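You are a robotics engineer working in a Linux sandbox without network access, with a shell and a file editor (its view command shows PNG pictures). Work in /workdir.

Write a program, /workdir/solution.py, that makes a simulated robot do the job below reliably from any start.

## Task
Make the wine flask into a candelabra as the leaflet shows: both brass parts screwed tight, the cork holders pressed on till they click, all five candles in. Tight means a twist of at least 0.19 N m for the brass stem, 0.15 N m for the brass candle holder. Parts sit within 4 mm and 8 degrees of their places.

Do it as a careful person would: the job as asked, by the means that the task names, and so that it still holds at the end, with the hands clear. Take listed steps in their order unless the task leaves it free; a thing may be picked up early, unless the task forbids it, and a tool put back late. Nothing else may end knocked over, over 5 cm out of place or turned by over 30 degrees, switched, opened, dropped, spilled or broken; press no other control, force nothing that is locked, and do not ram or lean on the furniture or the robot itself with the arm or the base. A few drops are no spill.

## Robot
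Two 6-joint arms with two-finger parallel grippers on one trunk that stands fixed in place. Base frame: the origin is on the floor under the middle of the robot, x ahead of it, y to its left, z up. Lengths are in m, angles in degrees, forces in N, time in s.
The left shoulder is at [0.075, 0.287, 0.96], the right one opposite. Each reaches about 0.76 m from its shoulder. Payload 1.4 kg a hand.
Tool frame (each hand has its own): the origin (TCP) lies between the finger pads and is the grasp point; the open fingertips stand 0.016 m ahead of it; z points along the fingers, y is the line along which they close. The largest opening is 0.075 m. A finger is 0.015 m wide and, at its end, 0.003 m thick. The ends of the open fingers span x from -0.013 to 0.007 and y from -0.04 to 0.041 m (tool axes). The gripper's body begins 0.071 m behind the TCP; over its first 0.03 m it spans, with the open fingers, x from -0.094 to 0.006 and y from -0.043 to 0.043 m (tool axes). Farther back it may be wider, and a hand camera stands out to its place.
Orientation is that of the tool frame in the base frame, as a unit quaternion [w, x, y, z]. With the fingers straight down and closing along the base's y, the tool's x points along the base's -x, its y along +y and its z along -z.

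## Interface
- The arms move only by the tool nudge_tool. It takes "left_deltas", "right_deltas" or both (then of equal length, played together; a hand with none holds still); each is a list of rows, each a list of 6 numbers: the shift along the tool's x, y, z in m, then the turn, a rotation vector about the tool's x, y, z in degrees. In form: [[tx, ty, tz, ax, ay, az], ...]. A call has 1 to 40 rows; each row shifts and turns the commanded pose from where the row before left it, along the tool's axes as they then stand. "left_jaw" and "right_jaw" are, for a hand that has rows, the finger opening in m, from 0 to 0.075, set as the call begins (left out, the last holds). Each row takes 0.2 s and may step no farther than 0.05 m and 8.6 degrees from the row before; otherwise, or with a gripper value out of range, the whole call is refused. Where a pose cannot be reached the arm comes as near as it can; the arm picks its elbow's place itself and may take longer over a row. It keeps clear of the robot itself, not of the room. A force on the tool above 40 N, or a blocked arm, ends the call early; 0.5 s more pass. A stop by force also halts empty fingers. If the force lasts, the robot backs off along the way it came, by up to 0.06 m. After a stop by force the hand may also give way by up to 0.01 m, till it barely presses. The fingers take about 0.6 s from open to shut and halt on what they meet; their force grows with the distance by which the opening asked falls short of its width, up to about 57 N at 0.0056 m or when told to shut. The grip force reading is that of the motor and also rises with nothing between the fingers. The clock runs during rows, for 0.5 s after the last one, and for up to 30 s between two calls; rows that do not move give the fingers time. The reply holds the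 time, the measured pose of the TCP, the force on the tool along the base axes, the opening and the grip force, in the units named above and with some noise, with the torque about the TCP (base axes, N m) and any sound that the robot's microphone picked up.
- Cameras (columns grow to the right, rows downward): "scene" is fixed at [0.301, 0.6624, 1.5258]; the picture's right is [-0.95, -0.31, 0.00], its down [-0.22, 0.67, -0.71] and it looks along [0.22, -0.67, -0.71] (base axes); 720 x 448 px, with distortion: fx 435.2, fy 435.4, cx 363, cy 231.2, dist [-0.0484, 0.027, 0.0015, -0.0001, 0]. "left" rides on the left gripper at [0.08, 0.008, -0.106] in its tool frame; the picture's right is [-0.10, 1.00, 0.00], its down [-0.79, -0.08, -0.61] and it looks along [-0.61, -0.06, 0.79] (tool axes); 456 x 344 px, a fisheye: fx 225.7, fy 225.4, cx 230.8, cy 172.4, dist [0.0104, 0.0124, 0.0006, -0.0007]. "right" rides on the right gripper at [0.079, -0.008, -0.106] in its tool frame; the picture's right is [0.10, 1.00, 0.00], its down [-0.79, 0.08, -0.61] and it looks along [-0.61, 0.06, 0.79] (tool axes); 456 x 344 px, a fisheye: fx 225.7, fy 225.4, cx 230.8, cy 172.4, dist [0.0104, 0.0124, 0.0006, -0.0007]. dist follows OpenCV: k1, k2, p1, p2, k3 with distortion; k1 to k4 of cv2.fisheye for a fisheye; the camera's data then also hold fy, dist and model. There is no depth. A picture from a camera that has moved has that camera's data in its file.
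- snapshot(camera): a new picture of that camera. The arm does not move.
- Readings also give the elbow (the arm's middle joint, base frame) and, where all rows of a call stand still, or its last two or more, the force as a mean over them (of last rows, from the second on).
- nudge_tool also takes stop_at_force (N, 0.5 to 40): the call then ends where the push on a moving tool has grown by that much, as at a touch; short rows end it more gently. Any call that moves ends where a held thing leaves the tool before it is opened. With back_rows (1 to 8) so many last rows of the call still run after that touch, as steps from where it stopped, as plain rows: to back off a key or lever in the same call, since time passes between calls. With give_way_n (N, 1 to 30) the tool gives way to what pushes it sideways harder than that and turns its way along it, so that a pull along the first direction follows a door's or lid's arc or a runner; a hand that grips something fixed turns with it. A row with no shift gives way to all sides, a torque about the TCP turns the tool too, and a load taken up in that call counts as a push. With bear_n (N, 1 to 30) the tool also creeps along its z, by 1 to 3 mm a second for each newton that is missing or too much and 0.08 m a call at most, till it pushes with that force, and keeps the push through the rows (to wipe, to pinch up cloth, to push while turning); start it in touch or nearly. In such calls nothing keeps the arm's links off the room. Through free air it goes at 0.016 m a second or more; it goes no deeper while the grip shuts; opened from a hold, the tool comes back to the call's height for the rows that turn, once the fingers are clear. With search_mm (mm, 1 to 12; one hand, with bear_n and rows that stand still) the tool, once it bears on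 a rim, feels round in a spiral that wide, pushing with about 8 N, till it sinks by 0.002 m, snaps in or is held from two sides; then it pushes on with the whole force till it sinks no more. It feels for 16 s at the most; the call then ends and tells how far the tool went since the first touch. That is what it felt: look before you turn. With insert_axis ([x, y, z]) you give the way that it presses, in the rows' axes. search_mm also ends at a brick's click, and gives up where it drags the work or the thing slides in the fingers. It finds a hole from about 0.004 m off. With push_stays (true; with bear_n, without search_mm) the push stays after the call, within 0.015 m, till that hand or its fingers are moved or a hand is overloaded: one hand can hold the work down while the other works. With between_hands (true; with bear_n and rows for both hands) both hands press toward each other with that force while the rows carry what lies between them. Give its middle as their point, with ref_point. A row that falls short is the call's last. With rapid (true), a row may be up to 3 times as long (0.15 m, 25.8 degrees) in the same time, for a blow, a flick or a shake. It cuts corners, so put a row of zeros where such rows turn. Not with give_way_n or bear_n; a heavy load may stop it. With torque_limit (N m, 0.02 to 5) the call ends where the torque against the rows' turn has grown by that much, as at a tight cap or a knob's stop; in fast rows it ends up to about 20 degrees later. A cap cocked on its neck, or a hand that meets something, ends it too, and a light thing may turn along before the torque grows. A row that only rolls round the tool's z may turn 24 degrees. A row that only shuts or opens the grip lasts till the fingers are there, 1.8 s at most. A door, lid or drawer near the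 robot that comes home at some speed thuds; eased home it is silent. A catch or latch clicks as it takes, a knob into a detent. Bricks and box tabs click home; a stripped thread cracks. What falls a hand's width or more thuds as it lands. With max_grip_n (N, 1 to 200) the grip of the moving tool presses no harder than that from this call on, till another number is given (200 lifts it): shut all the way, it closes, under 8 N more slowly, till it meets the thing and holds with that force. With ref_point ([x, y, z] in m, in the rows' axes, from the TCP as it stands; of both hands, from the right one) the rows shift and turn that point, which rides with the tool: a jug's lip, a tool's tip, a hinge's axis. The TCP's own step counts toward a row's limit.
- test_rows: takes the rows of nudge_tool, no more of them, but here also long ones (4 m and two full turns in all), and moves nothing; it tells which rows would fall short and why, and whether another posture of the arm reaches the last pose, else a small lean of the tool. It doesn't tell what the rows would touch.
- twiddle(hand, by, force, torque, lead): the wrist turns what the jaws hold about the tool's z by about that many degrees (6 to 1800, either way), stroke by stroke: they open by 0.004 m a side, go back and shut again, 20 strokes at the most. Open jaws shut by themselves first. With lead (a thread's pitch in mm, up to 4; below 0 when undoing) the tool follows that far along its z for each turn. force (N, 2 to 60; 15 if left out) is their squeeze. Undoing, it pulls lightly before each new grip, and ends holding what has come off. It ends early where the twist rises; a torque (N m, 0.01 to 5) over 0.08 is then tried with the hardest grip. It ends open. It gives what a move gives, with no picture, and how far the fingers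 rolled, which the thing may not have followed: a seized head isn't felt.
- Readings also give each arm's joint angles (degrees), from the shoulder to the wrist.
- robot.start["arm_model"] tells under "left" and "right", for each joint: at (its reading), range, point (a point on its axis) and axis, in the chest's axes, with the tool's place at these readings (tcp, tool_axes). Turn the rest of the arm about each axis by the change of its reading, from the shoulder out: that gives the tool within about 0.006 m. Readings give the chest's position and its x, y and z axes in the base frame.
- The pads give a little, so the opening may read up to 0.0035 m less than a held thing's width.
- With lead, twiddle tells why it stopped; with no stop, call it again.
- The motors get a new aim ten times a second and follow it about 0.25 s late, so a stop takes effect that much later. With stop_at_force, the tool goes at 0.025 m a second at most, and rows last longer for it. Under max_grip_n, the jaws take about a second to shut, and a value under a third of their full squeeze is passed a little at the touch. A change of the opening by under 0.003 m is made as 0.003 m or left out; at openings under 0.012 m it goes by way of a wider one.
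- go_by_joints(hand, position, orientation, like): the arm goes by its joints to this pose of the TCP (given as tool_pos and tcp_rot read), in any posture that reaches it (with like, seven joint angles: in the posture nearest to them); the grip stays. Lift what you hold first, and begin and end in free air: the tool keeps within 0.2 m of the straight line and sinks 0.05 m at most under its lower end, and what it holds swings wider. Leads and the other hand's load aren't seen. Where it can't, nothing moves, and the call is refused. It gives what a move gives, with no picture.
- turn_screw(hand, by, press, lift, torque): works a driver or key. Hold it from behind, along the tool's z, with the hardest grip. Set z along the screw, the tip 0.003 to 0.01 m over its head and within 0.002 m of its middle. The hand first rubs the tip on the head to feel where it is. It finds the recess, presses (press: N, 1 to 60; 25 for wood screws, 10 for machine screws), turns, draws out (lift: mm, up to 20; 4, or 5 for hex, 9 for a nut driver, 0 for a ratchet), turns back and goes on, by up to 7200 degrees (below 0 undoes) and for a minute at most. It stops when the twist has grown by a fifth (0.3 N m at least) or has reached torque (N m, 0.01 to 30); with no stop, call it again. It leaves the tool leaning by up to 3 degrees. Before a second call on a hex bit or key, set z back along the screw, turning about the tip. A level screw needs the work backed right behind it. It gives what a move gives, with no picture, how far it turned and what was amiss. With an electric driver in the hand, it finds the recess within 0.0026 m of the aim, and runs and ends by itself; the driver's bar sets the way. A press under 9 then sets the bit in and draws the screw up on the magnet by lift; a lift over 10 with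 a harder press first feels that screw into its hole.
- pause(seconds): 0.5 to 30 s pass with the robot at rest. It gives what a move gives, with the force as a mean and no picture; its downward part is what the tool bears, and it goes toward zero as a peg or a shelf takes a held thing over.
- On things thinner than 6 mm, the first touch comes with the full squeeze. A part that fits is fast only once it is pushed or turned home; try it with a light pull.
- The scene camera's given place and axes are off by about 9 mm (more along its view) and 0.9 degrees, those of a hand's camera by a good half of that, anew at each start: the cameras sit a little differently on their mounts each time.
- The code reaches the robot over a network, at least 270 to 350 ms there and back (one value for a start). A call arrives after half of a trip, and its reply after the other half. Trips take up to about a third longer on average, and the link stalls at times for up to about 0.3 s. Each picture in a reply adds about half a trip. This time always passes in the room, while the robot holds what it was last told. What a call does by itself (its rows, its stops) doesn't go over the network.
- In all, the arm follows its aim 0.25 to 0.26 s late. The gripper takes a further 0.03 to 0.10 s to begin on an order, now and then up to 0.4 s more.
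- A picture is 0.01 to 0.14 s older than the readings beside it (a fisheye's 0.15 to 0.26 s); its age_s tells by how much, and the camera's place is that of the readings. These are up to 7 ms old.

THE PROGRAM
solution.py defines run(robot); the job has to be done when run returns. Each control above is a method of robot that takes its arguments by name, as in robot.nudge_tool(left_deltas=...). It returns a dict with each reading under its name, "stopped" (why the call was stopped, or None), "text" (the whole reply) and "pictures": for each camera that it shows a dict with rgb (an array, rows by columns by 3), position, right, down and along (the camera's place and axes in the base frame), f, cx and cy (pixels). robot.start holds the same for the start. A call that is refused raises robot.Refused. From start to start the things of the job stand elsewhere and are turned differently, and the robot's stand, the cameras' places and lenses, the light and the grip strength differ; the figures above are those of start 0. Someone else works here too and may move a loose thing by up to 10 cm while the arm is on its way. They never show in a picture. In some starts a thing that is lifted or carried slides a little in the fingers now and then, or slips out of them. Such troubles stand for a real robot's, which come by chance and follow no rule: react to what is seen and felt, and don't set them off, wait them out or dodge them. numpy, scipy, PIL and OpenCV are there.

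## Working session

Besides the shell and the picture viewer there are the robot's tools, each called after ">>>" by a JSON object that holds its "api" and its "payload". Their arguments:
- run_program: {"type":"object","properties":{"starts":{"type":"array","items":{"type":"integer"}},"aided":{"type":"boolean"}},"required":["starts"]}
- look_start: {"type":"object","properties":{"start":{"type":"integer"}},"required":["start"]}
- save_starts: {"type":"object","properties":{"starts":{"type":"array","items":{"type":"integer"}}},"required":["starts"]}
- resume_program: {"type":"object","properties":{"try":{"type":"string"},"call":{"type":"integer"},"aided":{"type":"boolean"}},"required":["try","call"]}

Start 0 reads:
t: 0.0
left_tool_pos: [0.2598, 0.0771, 1.0142]
left_tcp_rot: [-0.003, 0.009, 1.0, -0.006]
left_force: [0.1, 0.1, -0.6]
left_moment: [-0.04, -0.02, 0.04]
left_opening: 0.075
left_gripper_force: 0.1
left_joint angles: [42.2, 13.2, 0.0, 82.0, 84.5, 89.3, 41.2]
left_elbow: [0.12, 0.246, 1.217]
right_tool_pos: [0.2424, -0.485, 1.0105]
right_tcp_rot: [-0.004, 0.005, 1.0, -0.002]
right_force: [0.7, 0.7, -0.7]
right_moment: [-0.03, 0.01, 0.04]
right_opening: 0.075
right_gripper_force: 0.0
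right_joint angles: [-39.1, 5.1, 0.0, 92.4, 82.8, 90.5, -38.5]
right_elbow: [0.0942, -0.327, 1.223]
chest position: [0.0001, 0.0001, 0.9599]
chest axes: [[1.0, 0.0004, 0.0], [-0.0004, 1.0, 0.0], [0.0, 0.0, 1.0]]
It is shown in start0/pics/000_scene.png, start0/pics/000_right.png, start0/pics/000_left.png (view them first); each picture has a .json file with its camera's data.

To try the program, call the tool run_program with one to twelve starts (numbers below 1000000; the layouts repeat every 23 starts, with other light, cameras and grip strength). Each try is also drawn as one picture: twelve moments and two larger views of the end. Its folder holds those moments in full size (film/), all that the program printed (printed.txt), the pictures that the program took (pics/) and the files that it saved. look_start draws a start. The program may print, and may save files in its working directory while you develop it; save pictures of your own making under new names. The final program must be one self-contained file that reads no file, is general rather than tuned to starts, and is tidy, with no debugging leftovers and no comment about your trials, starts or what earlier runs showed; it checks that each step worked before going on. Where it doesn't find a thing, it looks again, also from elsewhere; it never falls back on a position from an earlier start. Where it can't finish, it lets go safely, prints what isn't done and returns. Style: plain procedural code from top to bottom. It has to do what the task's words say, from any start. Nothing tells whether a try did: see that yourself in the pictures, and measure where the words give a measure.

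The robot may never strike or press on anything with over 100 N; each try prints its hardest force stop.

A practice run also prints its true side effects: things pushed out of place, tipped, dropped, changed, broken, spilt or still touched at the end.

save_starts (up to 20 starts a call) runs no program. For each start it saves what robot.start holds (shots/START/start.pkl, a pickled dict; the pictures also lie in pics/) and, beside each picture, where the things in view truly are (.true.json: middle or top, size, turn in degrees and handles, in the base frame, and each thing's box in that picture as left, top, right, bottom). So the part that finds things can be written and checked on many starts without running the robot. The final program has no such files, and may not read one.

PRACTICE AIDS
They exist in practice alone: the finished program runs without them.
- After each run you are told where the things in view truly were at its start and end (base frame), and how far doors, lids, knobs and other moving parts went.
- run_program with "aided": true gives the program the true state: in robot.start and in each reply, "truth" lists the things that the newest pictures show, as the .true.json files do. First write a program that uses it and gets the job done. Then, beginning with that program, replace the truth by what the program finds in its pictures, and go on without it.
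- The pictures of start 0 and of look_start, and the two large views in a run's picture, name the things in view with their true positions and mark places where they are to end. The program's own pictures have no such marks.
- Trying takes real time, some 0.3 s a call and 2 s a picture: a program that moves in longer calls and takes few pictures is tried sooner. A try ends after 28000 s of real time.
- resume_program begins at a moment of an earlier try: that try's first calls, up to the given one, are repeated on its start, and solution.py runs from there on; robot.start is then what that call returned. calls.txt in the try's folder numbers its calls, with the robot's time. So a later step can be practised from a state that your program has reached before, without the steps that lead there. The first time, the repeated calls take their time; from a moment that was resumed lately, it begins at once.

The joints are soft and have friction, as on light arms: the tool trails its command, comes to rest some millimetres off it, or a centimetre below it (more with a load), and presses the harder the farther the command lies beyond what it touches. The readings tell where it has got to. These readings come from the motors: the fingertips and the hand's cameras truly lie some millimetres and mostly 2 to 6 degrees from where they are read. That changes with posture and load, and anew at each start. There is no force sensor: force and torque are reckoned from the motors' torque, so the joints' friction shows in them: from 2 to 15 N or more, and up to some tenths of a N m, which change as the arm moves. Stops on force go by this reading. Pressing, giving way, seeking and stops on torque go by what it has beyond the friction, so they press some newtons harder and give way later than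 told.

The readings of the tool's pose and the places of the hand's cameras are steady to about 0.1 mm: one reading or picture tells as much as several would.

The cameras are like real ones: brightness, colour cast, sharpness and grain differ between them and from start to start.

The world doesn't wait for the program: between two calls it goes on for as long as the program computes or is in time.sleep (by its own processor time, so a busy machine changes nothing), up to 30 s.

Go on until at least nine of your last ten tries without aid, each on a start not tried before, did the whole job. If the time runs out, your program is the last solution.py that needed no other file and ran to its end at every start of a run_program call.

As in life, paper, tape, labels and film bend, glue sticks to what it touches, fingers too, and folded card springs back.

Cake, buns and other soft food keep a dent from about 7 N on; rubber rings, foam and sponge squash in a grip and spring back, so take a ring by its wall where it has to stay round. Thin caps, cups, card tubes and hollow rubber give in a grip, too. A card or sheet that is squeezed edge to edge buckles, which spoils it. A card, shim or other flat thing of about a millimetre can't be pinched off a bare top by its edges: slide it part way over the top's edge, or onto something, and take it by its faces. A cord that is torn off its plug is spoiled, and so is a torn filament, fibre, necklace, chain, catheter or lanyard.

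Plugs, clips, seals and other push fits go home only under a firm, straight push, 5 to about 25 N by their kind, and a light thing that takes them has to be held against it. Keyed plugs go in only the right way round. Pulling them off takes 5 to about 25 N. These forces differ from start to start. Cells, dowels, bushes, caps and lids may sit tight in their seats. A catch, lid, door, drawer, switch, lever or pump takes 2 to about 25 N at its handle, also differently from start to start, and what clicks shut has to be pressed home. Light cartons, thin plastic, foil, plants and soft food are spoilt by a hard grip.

```bash
cd /workdir; ls -laR . | head -50; for f in start0/pics/*.json; do echo $f; cat $f; echo; done; nproc; free -g; python3 -V; pip list 2>/dev/null
```

```text
.:
total 16
drwxr-xr-x  4 agent agent 4096 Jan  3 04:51 .
drwxr-xr-x 22 root  root  4096 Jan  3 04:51 ..
drwxr-xr-x  2 agent agent 4096 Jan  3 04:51 pics
drwxr-xr-x  3 agent agent 4096 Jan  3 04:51 start0

./pics:
total 8
drwxr-xr-x 2 agent agent 4096 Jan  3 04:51 .
drwxr-xr-x 4 agent agent 4096 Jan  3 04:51 ..

./start0:
total 12
drwxr-xr-x 3 agent agent 4096 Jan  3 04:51 .
drwxr-xr-x 4 agent agent 4096 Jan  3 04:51 ..
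drwxr-xr-x 2 agent agent 4096 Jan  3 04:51 pics

./start0/pics:
total 908
drwxr-xr-x 2 agent agent   4096 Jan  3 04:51 .
drwxr-xr-x 3 agent agent   4096 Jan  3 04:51 ..
-rw-r--r-- 1 agent agent    273 Jan  1  1970 000_left.json
-rw-r--r-- 1 agent agent 230656 Jan  1  1970 000_left.png
-rw-r--r-- 1 agent agent    275 Jan  1  1970 000_right.json
-rw-r--r-- 1 agent agent 260150 Jan  1  1970 000_right.png
-rw-r--r-- 1 agent agent    276 Jan  1  1970 000_scene.json
-rw-r--r-- 1 agent agent 412719 Jan  1  1970 000_scene.png
start0/pics/000_left.json
{"position": [0.181, 0.0874, 1.1216], "right": [0.115, 0.9933, -0.0135], "down": [0.7887, -0.0831, 0.6092], "along": [0.604, -0.0807, -0.7929], "f": 225.7, "cx": 230.8, "cy": 172.4, "fy": 225.4, "dist": [0.0104, 0.0124, 0.0006, -0.0007], "model": "fisheye", "age_s": 0.227}
start0/pics/000_right.json
{"position": [0.1627, -0.4931, 1.1171], "right": [-0.0878, 0.9962, -0.0036], "down": [0.7937, 0.0722, 0.6041], "along": [0.602, 0.0503, -0.7969], "f": 225.7, "cx": 230.8, "cy": 172.4, "fy": 225.4, "dist": [0.0104, 0.0124, 0.0006, -0.0007], "model": "fisheye", "age_s": 0.191}
start0/pics/000_scene.json
{"position": [0.301, 0.6624, 1.5258], "right": [-0.9518, -0.3068, 0.0], "down": [-0.2174, 0.6744, -0.7057], "along": [0.2165, -0.6716, -0.7085], "f": 435.2, "cx": 363.0, "cy": 231.2, "fy": 435.4, "dist": [-0.0484, 0.027, 0.0015, -0.0001, 0], "model": "radial", "age_s": 0.049}
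2
               total        used        free      shared  buff/cache   available
Mem:               3           0           3           0           0           3
Swap:              0           0           0
Python 3.13.15
```

View /workdir/start0/pics/000_scene.png

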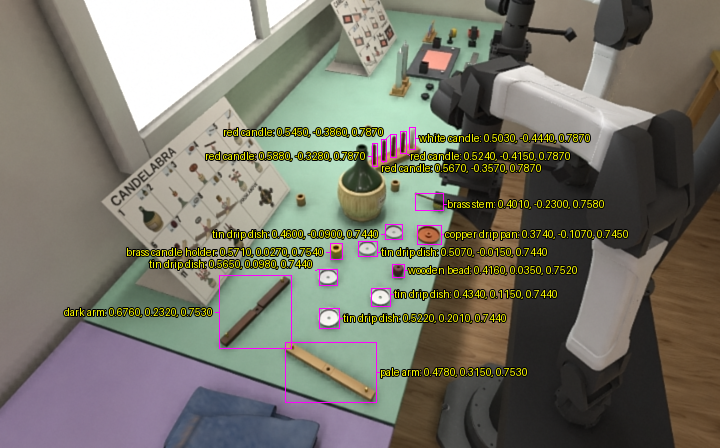

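View /workdir/start0/pics/000_right.png

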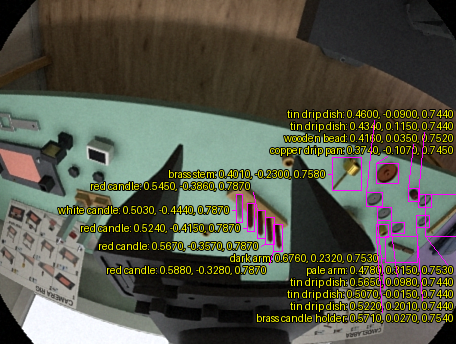

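View /workdir/start0/pics/000_left.png

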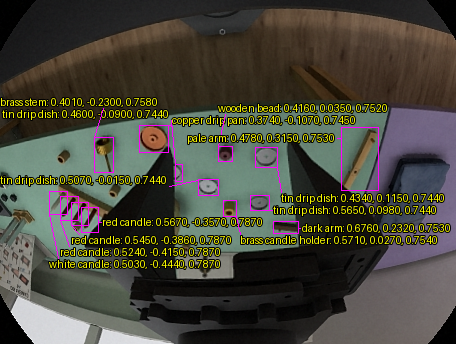

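>>> {"api": "save_starts", "payload": {"starts": [0,1,2,3,4,5,6,7,8,9,10,11]}}

```text
shots/0: start.pkl, pics/000_scene.true.json, pics/000_right.true.json, pics/000_left.true.json
shots/1: start.pkl, pics/000_scene.true.json, pics/000_right.true.json, pics/000_left.true.json
shots/2: start.pkl, pics/000_scene.true.json, pics/000_right.true.json, pics/000_left.true.json
shots/3: start.pkl, pics/000_scene.true.json, pics/000_right.true.json, pics/000_left.true.json
shots/4: start.pkl, pics/000_scene.true.json, pics/000_right.true.json, pics/000_left.true.json
shots/5: start.pkl, pics/000_scene.true.json, pics/000_right.true.json, pics/000_left.true.json
shots/6: start.pkl, pics/000_scene.true.json, pics/000_right.true.json, pics/000_left.true.json
shots/7: start.pkl, pics/000_scene.true.json, pics/000_right.true.json, pics/000_left.true.json
shots/8: start.pkl, pics/000_scene.true.json, pics/000_right.true.json, pics/000_left.true.json
shots/9: start.pkl, pics/000_scene.true.json, pics/000_right.true.json, pics/000_left.true.json
shots/10: start.pkl, pics/000_scene.true.json, pics/000_right.true.json, pics/000_left.true.json
shots/11: start.pkl, pics/000_scene.true.json, pics/000_right.true.json, pics/000_left.true.json
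```

```bash
cd /workdir; ls -R shots | head -30; cat shots/0/pics/*scene*.true.json; python3 -c "
import pickle
d=pickle.load(open('shots/0/start.pkl','rb'))
for k,v in d.items():
    if k!='pictures': print(k,':',v)
for c,p in d['pictures'].items(): print(c,{k:v for k,v in p.items() if k!='rgb'})
"; python3 -c "
import numpy,scipy,cv2,PIL;print(numpy.__version__,scipy.__version__,cv2.__version__,PIL.__version__)"; which gcc g++ cc; python3 -c "import matplotlib"; python3 -c "import torch"; ls /usr/local/lib/python3.13/site-packages
```

```text
shots:
0
1
10
11
2
3
4
5
6
7
8
9

shots/0:
pics
start.pkl

shots/0/pics:
000_left.json
000_left.png
000_left.true.json
000_right.json
000_right.png
000_right.true.json
000_scene.json
000_scene.png
000_scene.true.json

shots/1:
{"time_s": 0.0, "things": [{"name": "copper drip pan", "centre": [0.374, -0.107, 0.745], "size": [0.058, 0.058, 0.01], "yaw": -138.0, "tilt": 0, "foot_top_z": [0.74, 0.75], "box": [417, 225, 441, 244]}, {"name": "wooden bead", "centre": [0.416, 0.035, 0.752], "size": [0.026, 0.026, 0.024], "yaw": 34.0, "tilt": 0, "foot_top_z": [0.74, 0.764], "box": [392, 264, 404, 277]}, {"name": "dark arm", "centre": [0.676, 0.232, 0.753], "size": [0.2, 0.018, 0.026], "yaw": 75.0, "tilt": 0, "foot_top_z": [0.74, 0.766], "box": [219, 275, 291, 348]}, {"name": "pale arm", "centre": [0.478, 0.315, 0.753], "size": [0.2, 0.018, 0.026], "yaw": -13.0, "tilt": 0, "foot_top_z": [0.74, 0.766], "box": [285, 342, 376, 402]}, {"name": "tin drip dish", "centre": [0.434, 0.115, 0.744], "size": [0.044, 0.044, 0.009], "yaw": -112.0, "tilt": 0, "foot_top_z": [0.74, 0.749], "box": [371, 288, 390, 306]}, {"name": "red candle", "centre": [0.588, -0.328, 0.787], "size": [0.013, 0.013, 0.085], "yaw": -126.0, "tilt": 0, "foot_top_z": [0.745, 0.83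], "box": [372, 143, 377, 166]}, {"name": "tin drip dish", "centre": [0.565, 0.098, 0.744], "size": [0.044, 0.044, 0.009], "yaw": -101.0, "tilt": 0, "foot_top_z": [0.74, 0.749], "box": [319, 269, 337, 285]}, {"name": "red candle", "centre": [0.567, -0.357, 0.787], "size": [0.013, 0.013, 0.085], "yaw": -126.0, "tilt": 0, "foot_top_z": [0.745, 0.83], "box": [381, 139, 386, 161]}, {"name": "tin drip dish", "centre": [0.507, -0.015, 0.744], "size": [0.044, 0.044, 0.009], "yaw": 17.0, "tilt": 0, "foot_top_z": [0.74, 0.749], "box": [358, 241, 377, 256]}, {"name": "red candle", "centre": [0.545, -0.386, 0.787], "size": [0.013, 0.013, 0.085], "yaw": -126.0, "tilt": 0, "foot_top_z": [0.745, 0.83], "box": [390, 134, 396, 157]}, {"name": "tin drip dish", "centre": [0.522, 0.201, 0.744], "size": [0.044, 0.044, 0.009], "yaw": 104.0, "tilt": 0, "foot_top_z": [0.74, 0.749], "box": [319, 308, 339, 328]}, {"name": "red candle", "centre": [0.524, -0.415, 0.787], "size": [0.013, 0.013, 0.085], "yaw": -126.0, "tilt": 0, "foot_top_z": [0.745, 0.83], "box": [400, 131, 406, 153]}, {"name": "tin drip dish", "centre": [0.46, -0.09, 0.744], "size": [0.044, 0.044, 0.009], "yaw": 11.0, "tilt": 0, "foot_top_z": [0.74, 0.749], "box": [385, 224, 402, 239]}, {"name": "white candle", "centre": [0.503, -0.444, 0.787], "size": [0.013, 0.013, 0.085], "yaw": -126.0, "tilt": 0, "foot_top_z": [0.745, 0.83], "box": [409, 127, 415, 149]}, {"name": "brass stem", "centre": [0.401, -0.23, 0.758], "size": [0.036, 0.036, 0.082], "yaw": -12.0, "tilt": 90, "foot_top_z": [0.74, 0.776], "box": [415, 193, 443, 210]}, {"name": "brass candle holder", "centre": [0.571, 0.027, 0.754], "size": [0.028, 0.028, 0.028], "yaw": -132.0, "tilt": 0, "foot_top_z": [0.74, 0.768], "box": [330, 243, 342, 259]}]}stopped : None
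text : t: 0.0
left_tool_pos: [0.2598, 0.0771, 1.0142]
left_tcp_rot: [-0.003, 0.009, 1.0, -0.006]
left_force: [0.1, 0.1, -0.6]
left_moment: [-0.04, -0.02, 0.04]
left_opening: 0.075
left_gripper_force: 0.1
left_joint angles: [42.2, 13.2, 0.0, 82.0, 84.5, 89.3, 41.2]
left_elbow: [0.12, 0.246, 1.217]
right_tool_pos: [0.2424, -0.485, 1.0105]
right_tcp_rot: [-0.004, 0.005, 1.0, -0.002]
right_force: [0.7, 0.7, -0.7]
right_moment: [-0.03, 0.01, 0.04]
right_opening: 0.075
right_gripper_force: 0.0
right_joint angles: [-39.1, 5.1, 0.0, 92.4, 82.8, 90.5, -38.5]
right_elbow: [0.0942, -0.327, 1.223]
chest position: [0.0001, 0.0001, 0.9599]
chest axes: [[1.0, 0.0004, 0.0], [-0.0004, 1.0, 0.0], [0.0, 0.0, 1.0]]
t : 0.0
left_tool_pos : [0.2598, 0.0771, 1.0142]
left_tcp_rot : [-0.003, 0.009, 1.0, -0.006]
left_force : [0.1, 0.1, -0.6]
left_moment : [-0.04, -0.02, 0.04]
left_opening : 0.075
left_gripper_force : 0.1
left_joint angles : [42.2, 13.2, 0.0, 82.0, 84.5, 89.3, 41.2]
left_elbow : [0.12, 0.246, 1.217]
right_tool_pos : [0.2424, -0.485, 1.0105]
right_tcp_rot : [-0.004, 0.005, 1.0, -0.002]
right_force : [0.7, 0.7, -0.7]
right_moment : [-0.03, 0.01, 0.04]
right_opening : 0.075
right_gripper_force : 0.0
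right_joint angles : [-39.1, 5.1, 0.0, 92.4, 82.8, 90.5, -38.5]
right_elbow : [0.0942, -0.327, 1.223]
chest position : [0.0001, 0.0001, 0.9599]
chest axes : [[1.0, 0.0004, 0.0], [-0.0004, 1.0, 0.0], [0.0, 0.0, 1.0]]
arm_model : {'left': {'at': [42.18, 13.25, 0.0, 81.97, 84.55, 89.3, 41.15], 'range': [[-148.0, 173.0], [-88.0, 118.0], [0.0, 0.0], [2.0, 175.0], [-88.0, 88.0], [2.0, 178.0], [-118.0, 118.0]], 'point': [[0.06, 0.3, -0.0409], [0.0748, 0.2866, 0.0], [0.0748, 0.2866, 0.0], [0.1196, 0.2459, 0.257], [0.3045, 0.0785, 0.2945], [0.334, 0.0517, 0.2206], [0.3046, 0.0778, 0.1852]], 'axis': [[0.0, 0.0, -1.0], [0.6714, 0.7411, 0.0], [0.0, 0.0, 0.0], [0.6714, 0.7411, 0.0], [0.6714, 0.7411, 0.0], [0.7411, -0.6714, 0.0042], [0.005, 0.0118, 0.9999]], 'slides': [False, False, False, False, False, False, False], 'tcp': [0.2599, 0.0771, 0.0544], 'tool_axes': [[-0.9998, 0.018, 0.0048], [0.0179, 0.9998, -0.0119], [-0.005, -0.0118, -0.9999]]}, 'right': {'at': [-39.11, 5.08, 0.0, 92.44, 82.8, 90.49, -38.52], 'range': [[-148.0, 173.0], [-88.0, 118.0], [0.0, 0.0], [2.0, 175.0], [-88.0, 88.0], [2.0, 178.0], [-118.0, 118.0]], 'point': [[0.06, -0.3, -0.0409], [0.0755, -0.3126, 0.0], [0.0755, -0.3126, 0.0], [0.0937, -0.3273, 0.263], [0.2882, -0.4855, 0.2904], [0.3185, -0.5102, 0.2162], [0.2875, -0.4854, 0.1811]], 'axis': [[0.0, 0.0, 1.0], [0.6309, 0.7759, 0.0], [0.0, 0.0, 0.0], [0.6309, 0.7759, 0.0], [0.6309, 0.7759, 0.0], [-0.7759, 0.6309, 0.0054], [-0.0096, -0.0032, -0.9999]], 'slides': [False, False, False, False, False, False, False], 'tcp': [0.2423, -0.4854, 0.0505], 'tool_axes': [[-0.9999, 0.0103, 0.0096], [0.0103, 0.9999, -0.0033], [-0.0096, -0.0032, -0.9999]]}}
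scene {'position': array([0.301 , 0.6624, 1.5258]), 'right': array([-0.9518, -0.3068,  0.    ]), 'down': array([-0.2174,  0.6744, -0.7057]), 'along': array([ 0.2165, -0.6716, -0.7085]), 'f': 435.2, 'cx': 363.0, 'cy': 231.2, 'fy': 435.4, 'dist': array([-0.0484,  0.027 ,  0.0015, -0.0001,  0.    ]), 'model': 'radial', 'age_s': 0.049}
right {'position': array([ 0.1627, -0.4931,  1.1171]), 'right': array([-0.0878,  0.9962, -0.0036]), 'down': array([0.7937, 0.0722, 0.6041]), 'along': array([ 0.602 ,  0.0503, -0.7969]), 'f': 225.7, 'cx': 230.8, 'cy': 172.4, 'fy': 225.4, 'dist': array([ 0.0104,  0.0124,  0.0006, -0.0007]), 'model': 'fisheye', 'age_s': 0.191}
left {'position': array([0.181 , 0.0874, 1.1216]), 'right': array([ 0.115 ,  0.9933, -0.0135]), 'down': array([ 0.7887, -0.0831,  0.6092]), 'along': array([ 0.604 , -0.0807, -0.7929]), 'f': 225.7, 'cx': 230.8, 'cy': 172.4, 'fy': 225.4, 'dist': array([ 0.0104,  0.0124,  0.0006, -0.0007]), 'model': 'fisheye', 'age_s': 0.227}
2.3.5 1.16.1 4.12.0 12.3.0which: no gcc in (/usr/local/sbin:/usr/local/bin:/usr/sbin:/usr/bin:/sbin:/bin)
which: no g++ in (/usr/local/sbin:/usr/local/bin:/usr/sbin:/usr/bin:/sbin:/bin)
which: no cc in (/usr/local/sbin:/usr/local/bin:/usr/sbin:/usr/bin:/sbin:/bin)
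Traceback (most recent call last):
  File "<string>", line 1, in <module>
    import matplotlib
ModuleNotFoundError: No module named 'matplotlib'
Traceback (most recent call last):
  File "<string>", line 1, in <module>
    import torch
ModuleNotFoundError: No module named 'torch'
```

View /workdir/v/a.png

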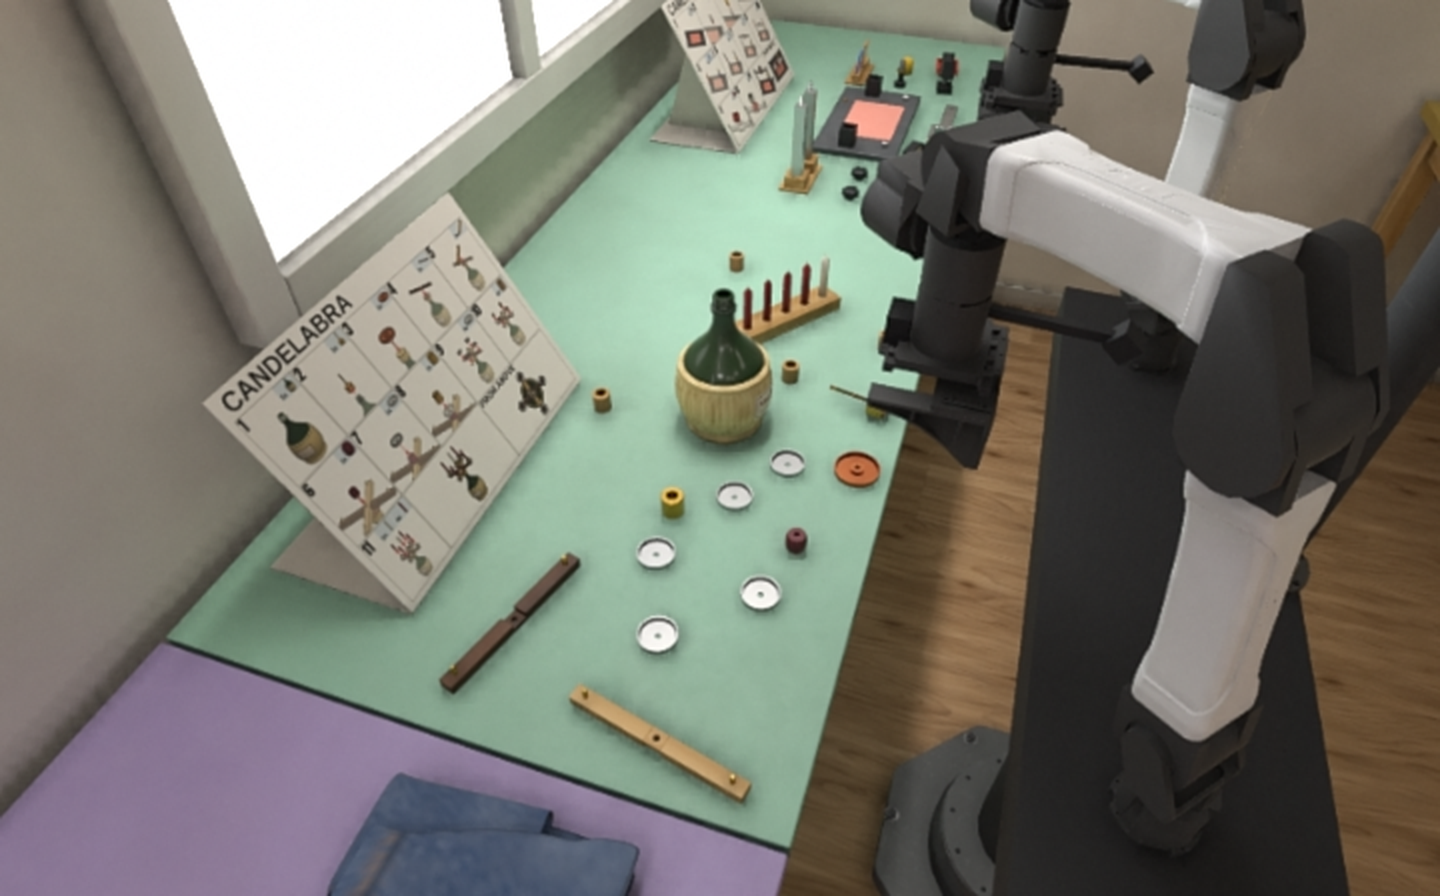

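View /workdir/v/b.png

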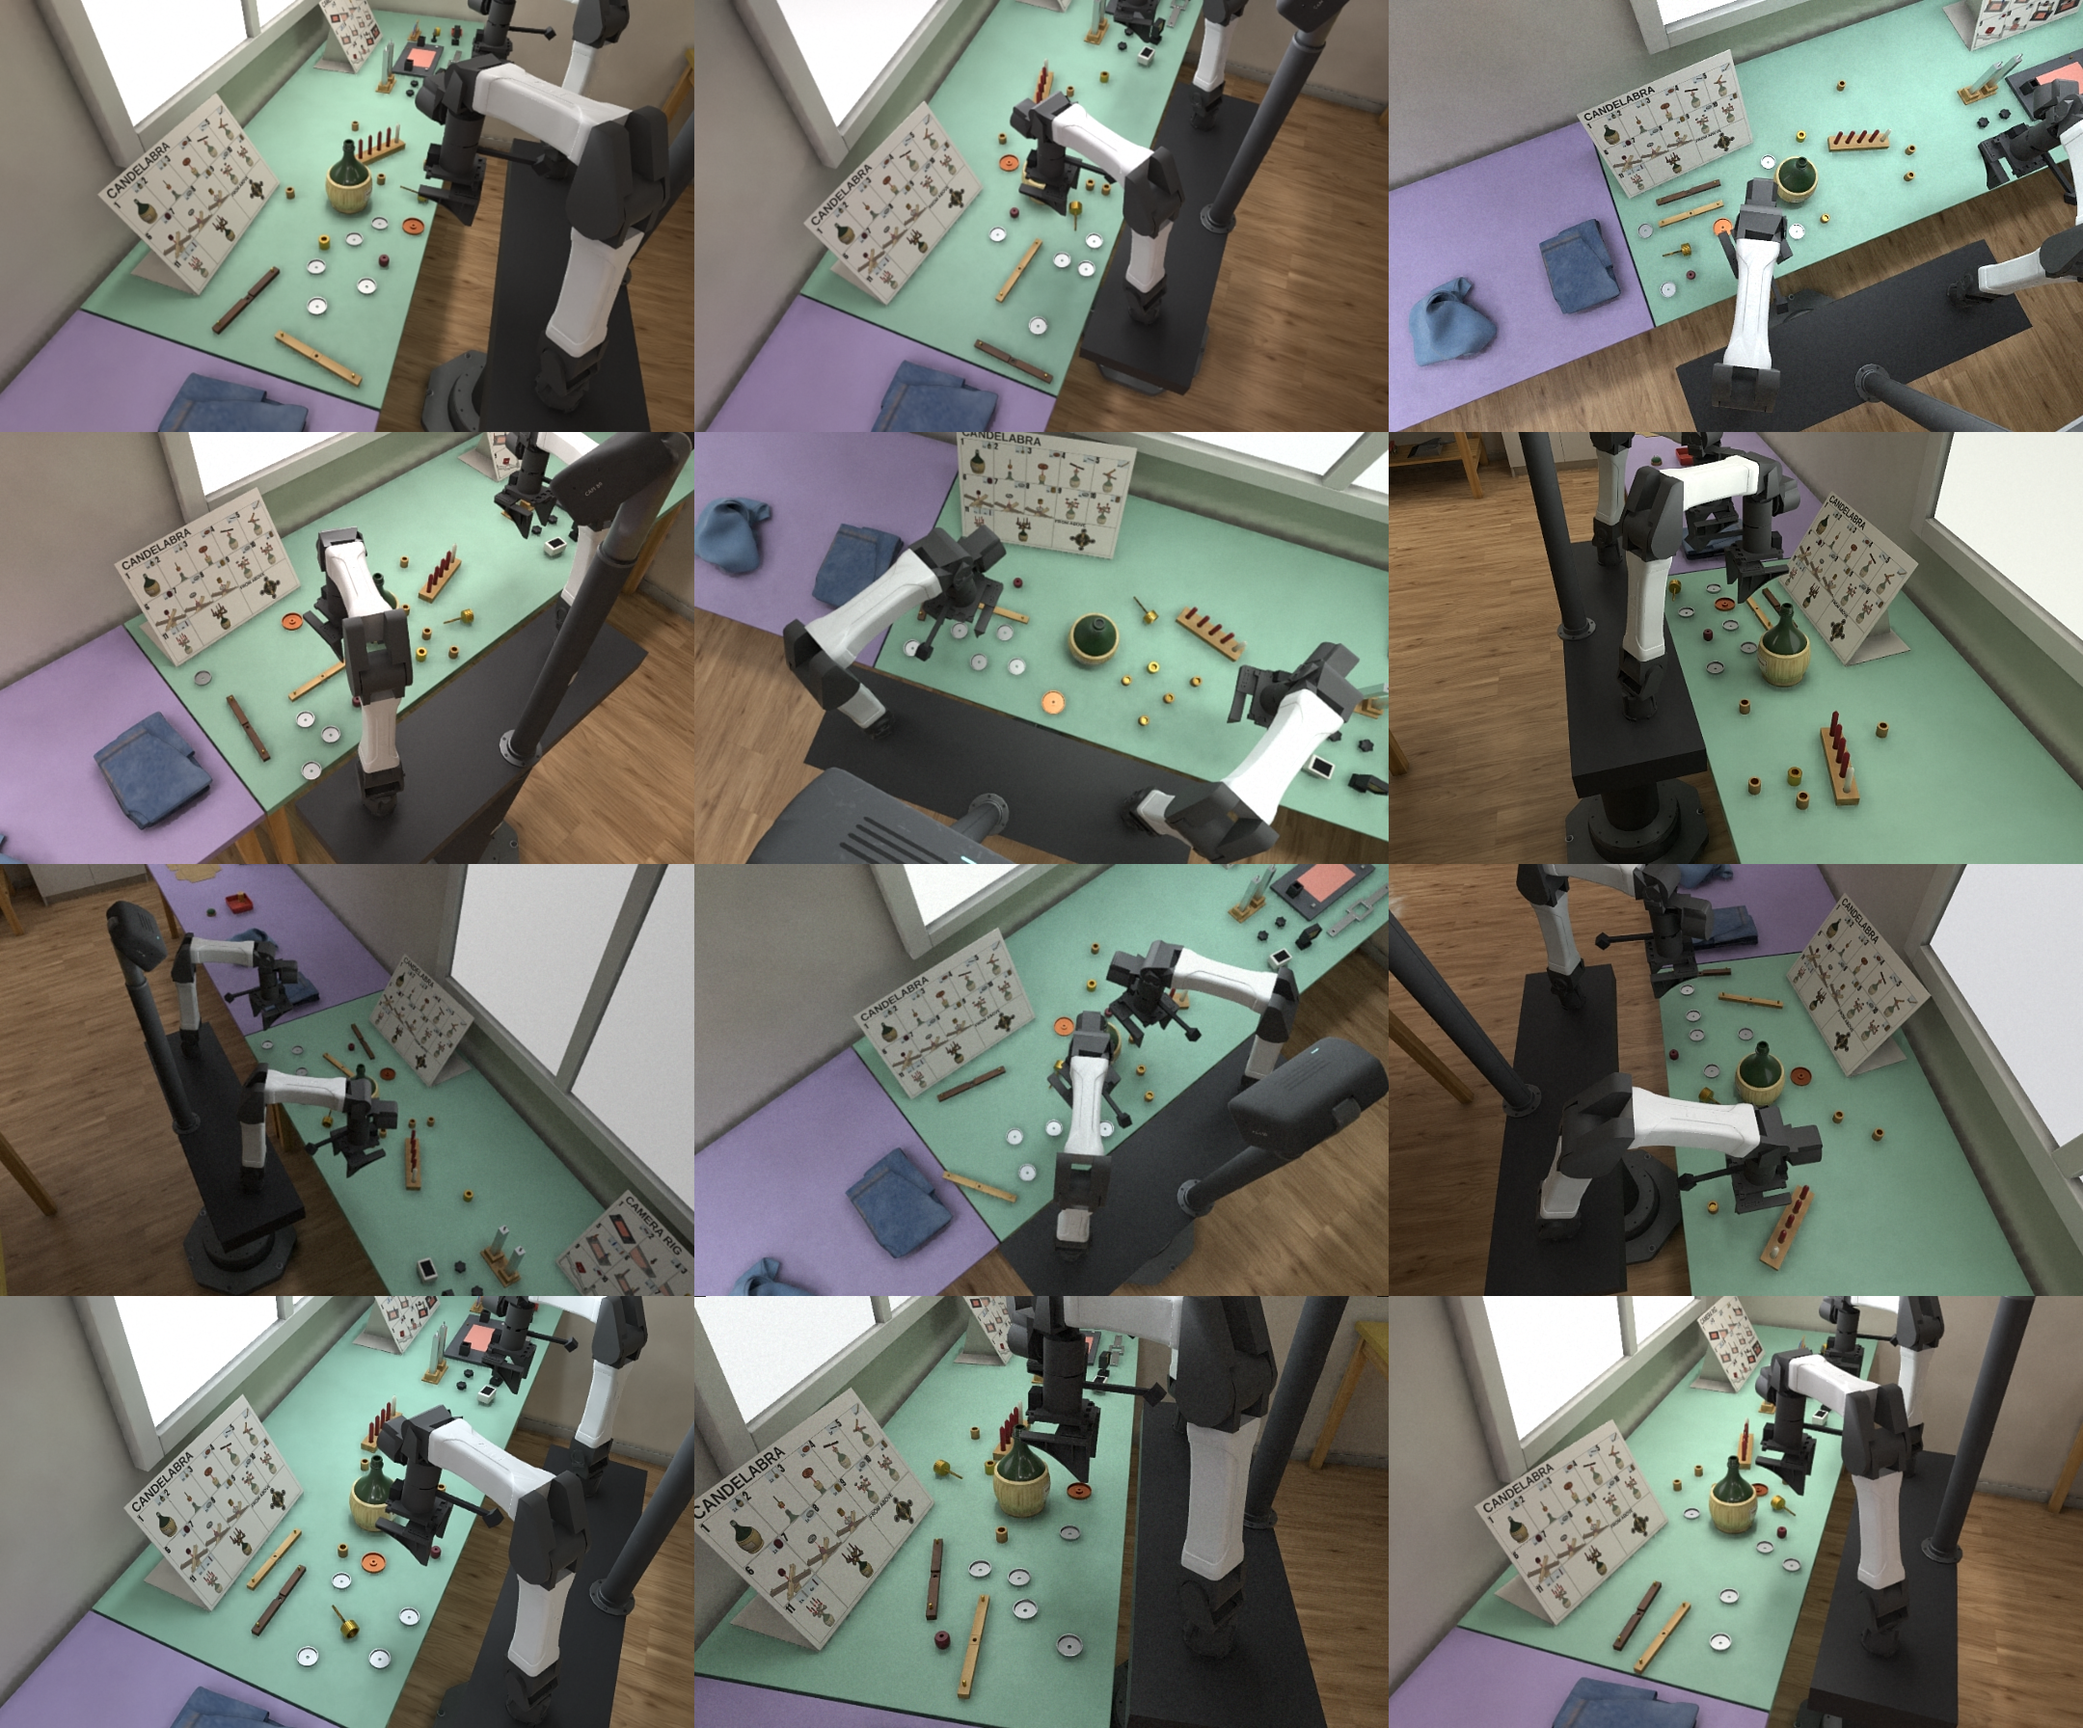

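>>> {"api": "save_starts", "payload": {"starts": [12,13,14,15,16,17,18,19,20,21,22,23,24,46]}}

```text
shots/12: start.pkl, pics/000_scene.true.json, pics/000_right.true.json, pics/000_left.true.json
shots/13: start.pkl, pics/000_scene.true.json, pics/000_right.true.json, pics/000_left.true.json
shots/14: start.pkl, pics/000_scene.true.json, pics/000_right.true.json, pics/000_left.true.json
shots/15: start.pkl, pics/000_scene.true.json, pics/000_right.true.json, pics/000_left.true.json
shots/16: start.pkl, pics/000_scene.true.json, pics/000_right.true.json, pics/000_left.true.json
shots/17: start.pkl, pics/000_scene.true.json, pics/000_right.true.json, pics/000_left.true.json
shots/18: start.pkl, pics/000_scene.true.json, pics/000_right.true.json, pics/000_left.true.json
shots/19: start.pkl, pics/000_scene.true.json, pics/000_right.true.json, pics/000_left.true.json
shots/20: start.pkl, pics/000_scene.true.json, pics/000_right.true.json, pics/000_left.true.json
shots/21: start.pkl, pics/000_scene.true.json, pics/000_right.true.json, pics/000_left.true.json
shots/22: start.pkl, pics/000_scene.true.json, pics/000_right.true.json, pics/000_left.true.json
shots/23: start.pkl, pics/000_scene.true.json, pics/000_right.true.json, pics/000_left.true.json
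shots/24: start.pkl, pics/000_scene.true.json, pics/000_right.true.json, pics/000_left.true.json
shots/46: start.pkl, pics/000_scene.true.json, pics/000_right.true.json, pics/000_left.true.json
```

```bash
cd /workdir; cat > tools/tab.py <<'E'
import json,pickle,glob,numpy as np
for s in list(range(25))+[46]:
    th={}
    for f in glob.glob(f'shots/{s}/pics/*.true.json'):
        j=json.load(open(f))
        for k in j:
            if k not in('time_s','things'): print('KEY',k,j[k])
        for t in j['things']:
            th[(t['name'],tuple(t['centre']))]=t
    d=pickle.load(open(f'shots/{s}/start.pkl','rb'))
    z=min(t['foot_top_z'][0] for t in th.values())
    print(s,'z',z,'chest',d['chest position'][2],'L',np.round(d['left_tool_pos'],2),'R',np.round(d['right_tool_pos'],2),'cam',d['pictures']['scene']['position'].round(2))
    print('    ',' '.join(f"{''.join(w[0] for w in k[0].split())}({k[1][0]*100:.0f},{k[1][1]*100:.0f}"+(f",{t['yaw']:.0f}" if 'arm' in k[0] or 'stem' in k[0] else '')+")" for k,t in sorted(th.items()) if k[0]!='red candle'))
E
python3 tools/tab.py; cat shots/*/pics/*.true.json | grep -o '"name": "[a-z ]*", "centre": [^]]*], "size": [^]]*]' | sed 's/"centre": [^]]*],//' | sort | uniq -c
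```

```text
0 z 0.74 chest 0.9599 L [0.26 0.08 1.01] R [ 0.24 -0.48  1.01] cam [0.3  0.66 1.53]
     bch(57,3) bs(40,-23,-12) cdp(37,-11) da(68,23,75) pa(48,32,-13) tdd(43,12) tdd(46,-9) tdd(51,-2) tdd(52,20) tdd(56,10) wc(50,-44) wb(42,4)
1 z 0.74 chest 0.9598 L [0.29 0.17 1.01] R [ 0.28 -0.44  1.01] cam [0.09 0.81 1.99]
     bch(40,-48) bs(30,6,109) cdp(55,-5) da(30,48,175) pa(38,26,81) tdd(22,19) tdd(23,11) tdd(28,38) tdd(29,19) tdd(48,18) wc(57,-41) wb(46,11)
2 z 0.74 chest 0.9599 L [0.3  0.15 1.02] R [ 0.27 -0.45  1.01] cam [0.22 0.23 1.85]
     bch(65,-14) bs(46,34,83) cdp(47,19) da(62,25,87) pa(55,27,-93) tdd(36,40) tdd(38,-0) tdd(48,9) tdd(55,41) tdd(62,-1) wc(55,-36) wb(38,33)
3 z 0.74 chest 0.9599 L [0.29 0.17 1.01] R [ 0.29 -0.42  1.01] cam [-0.24  0.62  1.92]
     bch(32,-7) bs(34,-23,70) cdp(63,11) da(43,39,-7) pa(43,16,89) tdd(24,34) tdd(29,25) tdd(32,6) tdd(36,27) tdd(62,40) wc(50,-38) wb(31,14)
4 z 0.74 chest 0.9599 L [0.29 0.16 1.01] R [ 0.29 -0.43  1.01] cam [ 0.11 -0.08  1.84]
     bch(41,-27) bs(55,-20,54) cdp(24,-5) da(44,36,-174) pa(43,18,-90) tdd(26,34) tdd(28,16) tdd(30,7) tdd(34,24) tdd(38,12) wc(52,-45) wb(52,14)
5 z 0.74 chest 0.9599 L [0.26 0.08 1.01] R [ 0.29 -0.15  1.01] cam [ 0.03 -1.11  1.66]
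     bch(33,-46) bs(22,24,-105) cdp(35,17) da(49,10,96) pa(43,11,96) tdd(24,16) tdd(26,-9) tdd(34,25) tdd(34,7) tdd(36,-4) wc(41,-52) wb(27,3)
6 z 0.74 chest 0.9601 L [0.29 0.17 1.01] R [ 0.28 -0.45  1.01] cam [-0.08 -1.18  2.23]
     bch(63,-57) bs(40,-10,52) cdp(67,-2) da(67,18,85) pa(54,8,-74) tdd(34,33) tdd(35,1) tdd(40,14) tdd(43,25) tdd(44,1) wc(51,-45) wb(62,16)
7 z 0.74 chest 0.9599 L [0.26 0.08 1.01] R [ 0.3  -0.14  1.01] cam [0.02 0.39 2.17]
     bch(58,-23) bs(43,4,114) cdp(54,-8) da(56,23,-103) pa(32,38,32) tdd(24,2) tdd(27,26) tdd(31,5) tdd(32,13) tdd(37,23) wc(38,-39) wb(49,-21)
8 z 0.74 chest 0.96 L [0.3  0.16 1.01] R [ 0.4  -0.3   0.88] cam [ 0.35 -0.56  1.68]
     bch(48,-16) bs(40,-2,-48) cdp(64,2) da(42,47,-6) pa(56,32,-21) tdd(37,40) tdd(38,29) tdd(38,22) tdd(40,8) tdd(52,20) wc(46,-41) wb(31,15)
9 z 0.74 chest 0.9601 L [0.3  0.15 1.01] R [ 0.28 -0.44  1.01] cam [0.16 0.82 1.8 ]
     bch(46,-22) bs(45,22,-33) cdp(46,4) da(60,22,-93) pa(67,13,-95) tdd(33,14) tdd(34,26) tdd(40,-13) tdd(48,32) tdd(50,12) wc(62,-49) wb(33,-5)
10 z 0.74 chest 0.9599 L [0.25 0.1  1.01] R [ 0.3  -0.14  1.01] cam [0.23 0.76 1.44]
     bch(52,-21) bs(61,-17,151) cdp(29,-16) da(53,15,106) pa(42,29,96) tdd(26,27) tdd(30,-2) tdd(35,20) tdd(37,13) tdd(45,12) wc(49,-43) wb(47,30)
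11 z 0.74 chest 0.96 L [0.27 0.05 1.02] R [ 0.23 -0.5   1.01] cam [0.12 1.02 1.66]
     bs(34,-18,144) cdp(44,-26) cch(63,-29) da(56,28,-92) pa(49,32,81) tdd(28,2) tdd(36,-2) tdd(37,30) tdd(39,17) tdd(58,-10) wc(55,-52) wb(33,-8)
12 z 0.74 chest 0.96 L [0.32 0.23 1.01] R [ 0.29 -0.41  1.01] cam [-0.    1.01  1.67]
     bch(39,-17) bs(39,10,21) cdp(49,6) da(55,26,-101) pa(50,30,-89) tdd(28,9) tdd(32,35) tdd(34,22) tdd(44,19) tdd(63,-6) wc(49,-46) wb(28,0)
13 z 0.74 chest 0.9599 L [0.3  0.26 1.01] R [ 0.3  -0.39  1.01] cam [-0.03  0.97  1.65]
     bch(32,-13) bs(34,-2,26) cdp(54,6) da(62,13,74) pa(52,25,-94) tdd(26,19) tdd(34,17) tdd(35,40) tdd(39,28) tdd(47,28) wc(51,-44) wb(65,-11)
14 z 0.74 chest 0.96 L [0.31 0.14 1.01] R [ 0.27 -0.45  1.01] cam [0.24 0.98 1.73]
     bch(69,-23) bs(64,1,25) cdp(63,-8) da(58,22,-96) pa(46,6,4) tdd(32,-3) tdd(42,22) tdd(42,34) tdd(43,12) tdd(50,18) wc(55,-40) wb(33,-20)
15 z 0.74 chest 0.9599 L [0.26 0.06 1.02] R [ 0.29 -0.17  1.01] cam [ 0.02 -0.79  1.46]
     bch(32,-48) bs(64,-11,45) cdp(62,-31) da(40,18,-98) pa(54,16,-104) tdd(28,16) tdd(31,28) tdd(33,-18) tdd(49,32) tdd(57,-2) wc(42,-52) wb(47,4)
16 z 0.74 chest 0.9598 L [0.34 0.26 1.01] R [ 0.4  -0.3   0.88] cam [0.21 0.71 1.5 ]
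     bch(64,-25) bs(64,-16,-121) cdp(34,18) da(56,27,-87) pa(50,30,90) tdd(31,2) tdd(32,32) tdd(32,-9) tdd(43,27) tdd(50,14) wc(44,-38) wb(36,9)
17 z 0.74 chest 0.96 L [0.26 0.07 1.01] R [ 0.32 -0.23  1.01] cam [ 0.03 -0.9   1.27]
     bch(61,-14) bs(29,-13,106) cdp(60,-5) da(59,28,-86) pa(43,28,-5) tdd(29,20) tdd(36,9) tdd(39,-5) tdd(49,10) tdd(50,19) wc(44,-49) wb(58,8)
18 z 0.74 chest 0.96 L [0.34 0.26 1.01] R [ 0.29 -0.42  1.01] cam [ 0.3  -0.35  1.86]
     bch(41,-8) bs(42,6,-166) cdp(65,2) da(63,22,92) pa(53,21,-79) tdd(36,26) tdd(37,33) tdd(38,16) tdd(44,30) tdd(55,3) wc(48,-57) wb(45,18)
19 z 0.74 chest 0.9601 L [0.29 0.16 1.01] R [ 0.26 -0.47  1.01] cam [ 0.18 -0.13  1.87]
     bch(54,-16) bs(43,-17,153) cdp(30,-14) da(56,27,-90) pa(38,16,-87) tdd(30,8) tdd(32,15) tdd(33,-4) tdd(34,34) tdd(50,12) wc(62,-31) wb(28,34)
20 z 0.74 chest 0.9601 L [0.3  0.15 1.01] R [ 0.28 -0.43  1.01] cam [0.03 0.76 1.44]
     bch(34,-14) bs(26,1,-172) cdp(54,12) da(60,38,65) pa(49,29,76) tdd(35,15) tdd(35,5) tdd(36,32) tdd(46,47) tdd(62,6) wc(42,-33) wb(47,12)
21 z 0.74 chest 0.9602 L [0.28 0.18 1.01] R [ 0.28 -0.44  1.01] cam [-0.66  0.95  1.9 ]
     bch(58,-30) bs(32,35,-139) cch(33,-7) da(56,16,-86) pa(48,37,-159) tdd(30,20) tdd(30,7) tdd(33,-0) tdd(40,12) tdd(44,26) wc(61,-50) wb(46,3)
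22 z 0.74 chest 0.9601 L [0.28 0.19 1.01] R [ 0.28 -0.43  1.01] cam [-0.49 -0.94  2.09]
     bch(22,-21) bs(33,22,170) cdp(56,-4) da(52,26,68) pa(44,14,-95) tdd(23,-4) tdd(24,19) tdd(25,11) tdd(33,34) tdd(41,37) wc(44,-36) wb(39,4)
23 z 0.74 chest 0.96 L [0.26 0.08 1.02] R [ 0.32 -0.23  1.01] cam [ 0.15 -0.86  1.41]
     bch(57,3) bs(40,-23,-12) cdp(37,-11) da(68,23,75) pa(48,32,-13) tdd(43,11) tdd(46,-9) tdd(51,-2) tdd(52,20) tdd(56,10) wc(50,-44) wb(42,4)
24 z 0.74 chest 0.9599 L [0.32 0.23 1.01] R [ 0.28 -0.44  1.01] cam [-0.26 -0.57  1.51]
     bch(40,-48) bs(30,6,109) cdp(55,-5) da(30,48,175) pa(38,26,81) tdd(22,19) tdd(23,11) tdd(28,38) tdd(29,19) tdd(48,18) wc(57,-41) wb(46,11)
46 z 0.74 chest 0.9601 L [0.26 0.09 1.02] R [ 0.24 -0.49  1.02] cam [ 0.24 -0.75  1.6 ]
     bch(57,3) bs(40,-23,-12) cdp(37,-11) da(68,23,75) pa(48,32,-13) tdd(43,12) tdd(46,-9) tdd(51,-2) tdd(52,20) tdd(56,10) wc(50,-44) wb(42,4)
     75 "name": "brass candle holder",  "size": [0.028, 0.028, 0.028]
     78 "name": "brass stem",  "size": [0.036, 0.036, 0.082]
     75 "name": "copper drip pan",  "size": [0.058, 0.058, 0.01]
      6 "name": "cork candle holder",  "size": [0.024, 0.024, 0.028]
     78 "name": "dark arm",  "size": [0.2, 0.018, 0.026]
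     78 "name": "pale arm",  "size": [0.2, 0.018, 0.026]
    312 "name": "red candle",  "size": [0.013, 0.013, 0.085]
    390 "name": "tin drip dish",  "size": [0.044, 0.044, 0.009]
     78 "name": "white candle",  "size": [0.013, 0.013, 0.085]
     78 "name": "wooden bead",  "size": [0.026, 0.026, 0.024]
```

```bash
cd /workdir; cat > tools/geo.py <<'E'
import numpy as np, cv2, pickle
from scipy.spatial.transform import Rotation as Rot
def load(s): return pickle.load(open(f'/workdir/shots/{s}/start.pkl','rb'))
def camR(p): return np.array([p['right'],p['down'],p['along']]).T
def rays(p,uv):
    uv=np.asarray(uv,float).reshape(-1,1,2)
    K=np.array([[p['f'],0,p['cx']],[0,p['fy'],p['cy']],[0,0,1]])
    if p['model']=='fisheye': n=cv2.fisheye.undistortPoints(uv,K,np.array(p['dist']))
    else: n=cv2.undistortPoints(uv,K,np.array(p['dist']))
    n=np.c_[n.reshape(-1,2),np.ones(len(n))]
    return n@camR(p).T
def onz(p,uv,z):
    r=rays(p,uv); o=np.array(p['position'])
    return o+r*((z-o[2])/r[:,2:3])
def tri(obs):
    A=np.zeros((3,3));b=np.zeros(3)
    for p,uv in obs:
        r=rays(p,[uv])[0]; r/=np.linalg.norm(r); M=np.eye(3)-np.outer(r,r); A+=M; b+=M@np.array(p['position'])
    return np.linalg.solve(A,b)
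E
python3 -c "
import sys;sys.path.insert(0,'tools')
from geo import *
p=load(0)['pictures']['scene']
print(onz(p,[(207,305),(290,190),(137,283),(362,208),(394,425),(460,195),(84,320),(400,93),(301,203),(368,133),(395,188)],0.74))
from PIL import Image
W=Image.new('RGB',(720*2,448*2))
for i,s in enumerate([23,46,17,15]):
    W.paste(Image.open(f'shots/{s}/pics/000_scene.png'),(720*(i%2),448*(i//2)))
W.save('v/b.png')
for s in range(8):
    d=load(s)
    for c in ('left','right','scene'):
        p=d['pictures'][c]
        if c!='scene':
            q=d[c+'_tcp_rot'];R=Rot.from_quat(q,scalar_first=True).as_matrix()
            print(s,c,p['rgb'].shape,p['f'],p['cx'],p['cy'],p['dist'],((p['position']-d[c+'_tool_pos'])@R).round(4),(R.T@p['along']).round(3),(R.T@p['right']).round(3))
        else: print(s,c,p['rgb'].shape,p['f'])
"
```

```text
[[ 0.79675896  0.23947129  0.74      ]
 [ 0.78738565 -0.1754179   0.74      ]
 [ 0.9849714   0.23674792  0.74      ]
 [ 0.57072022 -0.1655201   0.74      ]
 [ 0.33990838  0.36227996  0.74      ]
 [ 0.32745389 -0.30109022  0.74      ]
 [ 1.02919376  0.35659885  0.74      ]
 [ 0.63373367 -0.82330742  0.74      ]
 [ 0.73543714 -0.13394308  0.74      ]
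 [ 0.66573973 -0.5228637   0.74      ]
 [ 0.5078387  -0.27454336  0.74      ]]
0 left (344, 456, 3) 225.7 230.8 172.4 [ 0.0104  0.0124  0.0006 -0.0007] [ 0.0796  0.0076 -0.107 ] [-0.61 -0.06  0.79] [-0.097  0.995  0.001]
0 right (344, 456, 3) 225.7 230.8 172.4 [ 0.0104  0.0124  0.0006 -0.0007] [ 0.0805 -0.0093 -0.1059] [-0.608  0.06   0.792] [0.098 0.995 0.   ]
0 scene (448, 720, 3) 435.2
1 left (344, 456, 3) 225.7 230.8 172.4 [ 0.0104  0.0124  0.0006 -0.0007] [ 0.0791  0.0081 -0.1071] [-0.607 -0.06   0.792] [-0.096  0.995  0.001]
1 right (344, 456, 3) 225.7 230.8 172.4 [ 0.0104  0.0124  0.0006 -0.0007] [ 0.0805 -0.0092 -0.1056] [-0.607  0.06   0.792] [0.098 0.995 0.   ]
1 scene (448, 720, 3) 560.4
2 left (344, 456, 3) 225.7 230.8 172.4 [ 0.0104  0.0124  0.0006 -0.0007] [ 0.0793  0.0078 -0.1072] [-0.61  -0.058  0.791] [-0.097  0.995 -0.002]
2 right (344, 456, 3) 225.7 230.8 172.4 [ 0.0104  0.0124  0.0006 -0.0007] [ 0.0804 -0.009  -0.106 ] [-0.61  0.06  0.79] [ 0.098  0.995 -0.001]
2 scene (448, 720, 3) 397.9
3 left (344, 456, 3) 225.7 230.8 172.4 [ 0.0104  0.0124  0.0006 -0.0007] [ 0.0794  0.0079 -0.1071] [-0.61  -0.059  0.79 ] [-0.097  0.995 -0.001]
3 right (344, 456, 3) 225.7 230.8 172.4 [ 0.0104  0.0124  0.0006 -0.0007] [ 0.0808 -0.009  -0.1055] [-0.61   0.059  0.79 ] [0.098 0.995 0.   ]
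3 scene (448, 720, 3) 581.0
4 left (344, 456, 3) 225.7 230.8 172.4 [ 0.0104  0.0124  0.0006 -0.0007] [ 0.0795  0.008  -0.107 ] [-0.608 -0.06   0.792] [-0.097  0.995  0.   ]
4 right (344, 456, 3) 225.7 230.8 172.4 [ 0.0104  0.0124  0.0006 -0.0007] [ 0.0809 -0.0088 -0.1056] [-0.609  0.059  0.791] [0.097 0.995 0.   ]
4 scene (448, 720, 3) 459.1
5 left (344, 456, 3) 225.7 230.8 172.4 [ 0.0104  0.0124  0.0006 -0.0007] [ 0.0794  0.0081 -0.1071] [-0.61  -0.062  0.79 ] [-0.098  0.995  0.001]
5 right (344, 456, 3) 225.7 230.8 172.4 [ 0.0104  0.0124  0.0006 -0.0007] [ 0.0806 -0.0091 -0.1055] [-0.611  0.058  0.79 ] [0.097 0.995 0.002]
5 scene (448, 720, 3) 581.0
6 left (344, 456, 3) 225.7 230.8 172.4 [ 0.0104  0.0124  0.0006 -0.0007] [ 0.0793  0.0079 -0.107 ] [-0.611 -0.061  0.789] [-0.1    0.995 -0.001]
6 right (344, 456, 3) 225.7 230.8 172.4 [ 0.0104  0.0124  0.0006 -0.0007] [ 0.081  -0.0095 -0.1054] [-0.611  0.06   0.789] [ 0.097  0.995 -0.001]
6 scene (448, 720, 3) 581.0
7 left (344, 456, 3) 225.7 230.8 172.4 [ 0.0104  0.0124  0.0006 -0.0007] [ 0.0794  0.0077 -0.107 ] [-0.61 -0.06  0.79] [-0.097  0.995  0.001]
7 right (344, 456, 3) 225.7 230.8 172.4 [ 0.0104  0.0124  0.0006 -0.0007] [ 0.0811 -0.0091 -0.1055] [-0.611  0.059  0.789] [0.096 0.995 0.   ]
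7 scene (448, 720, 3) 581.0
```

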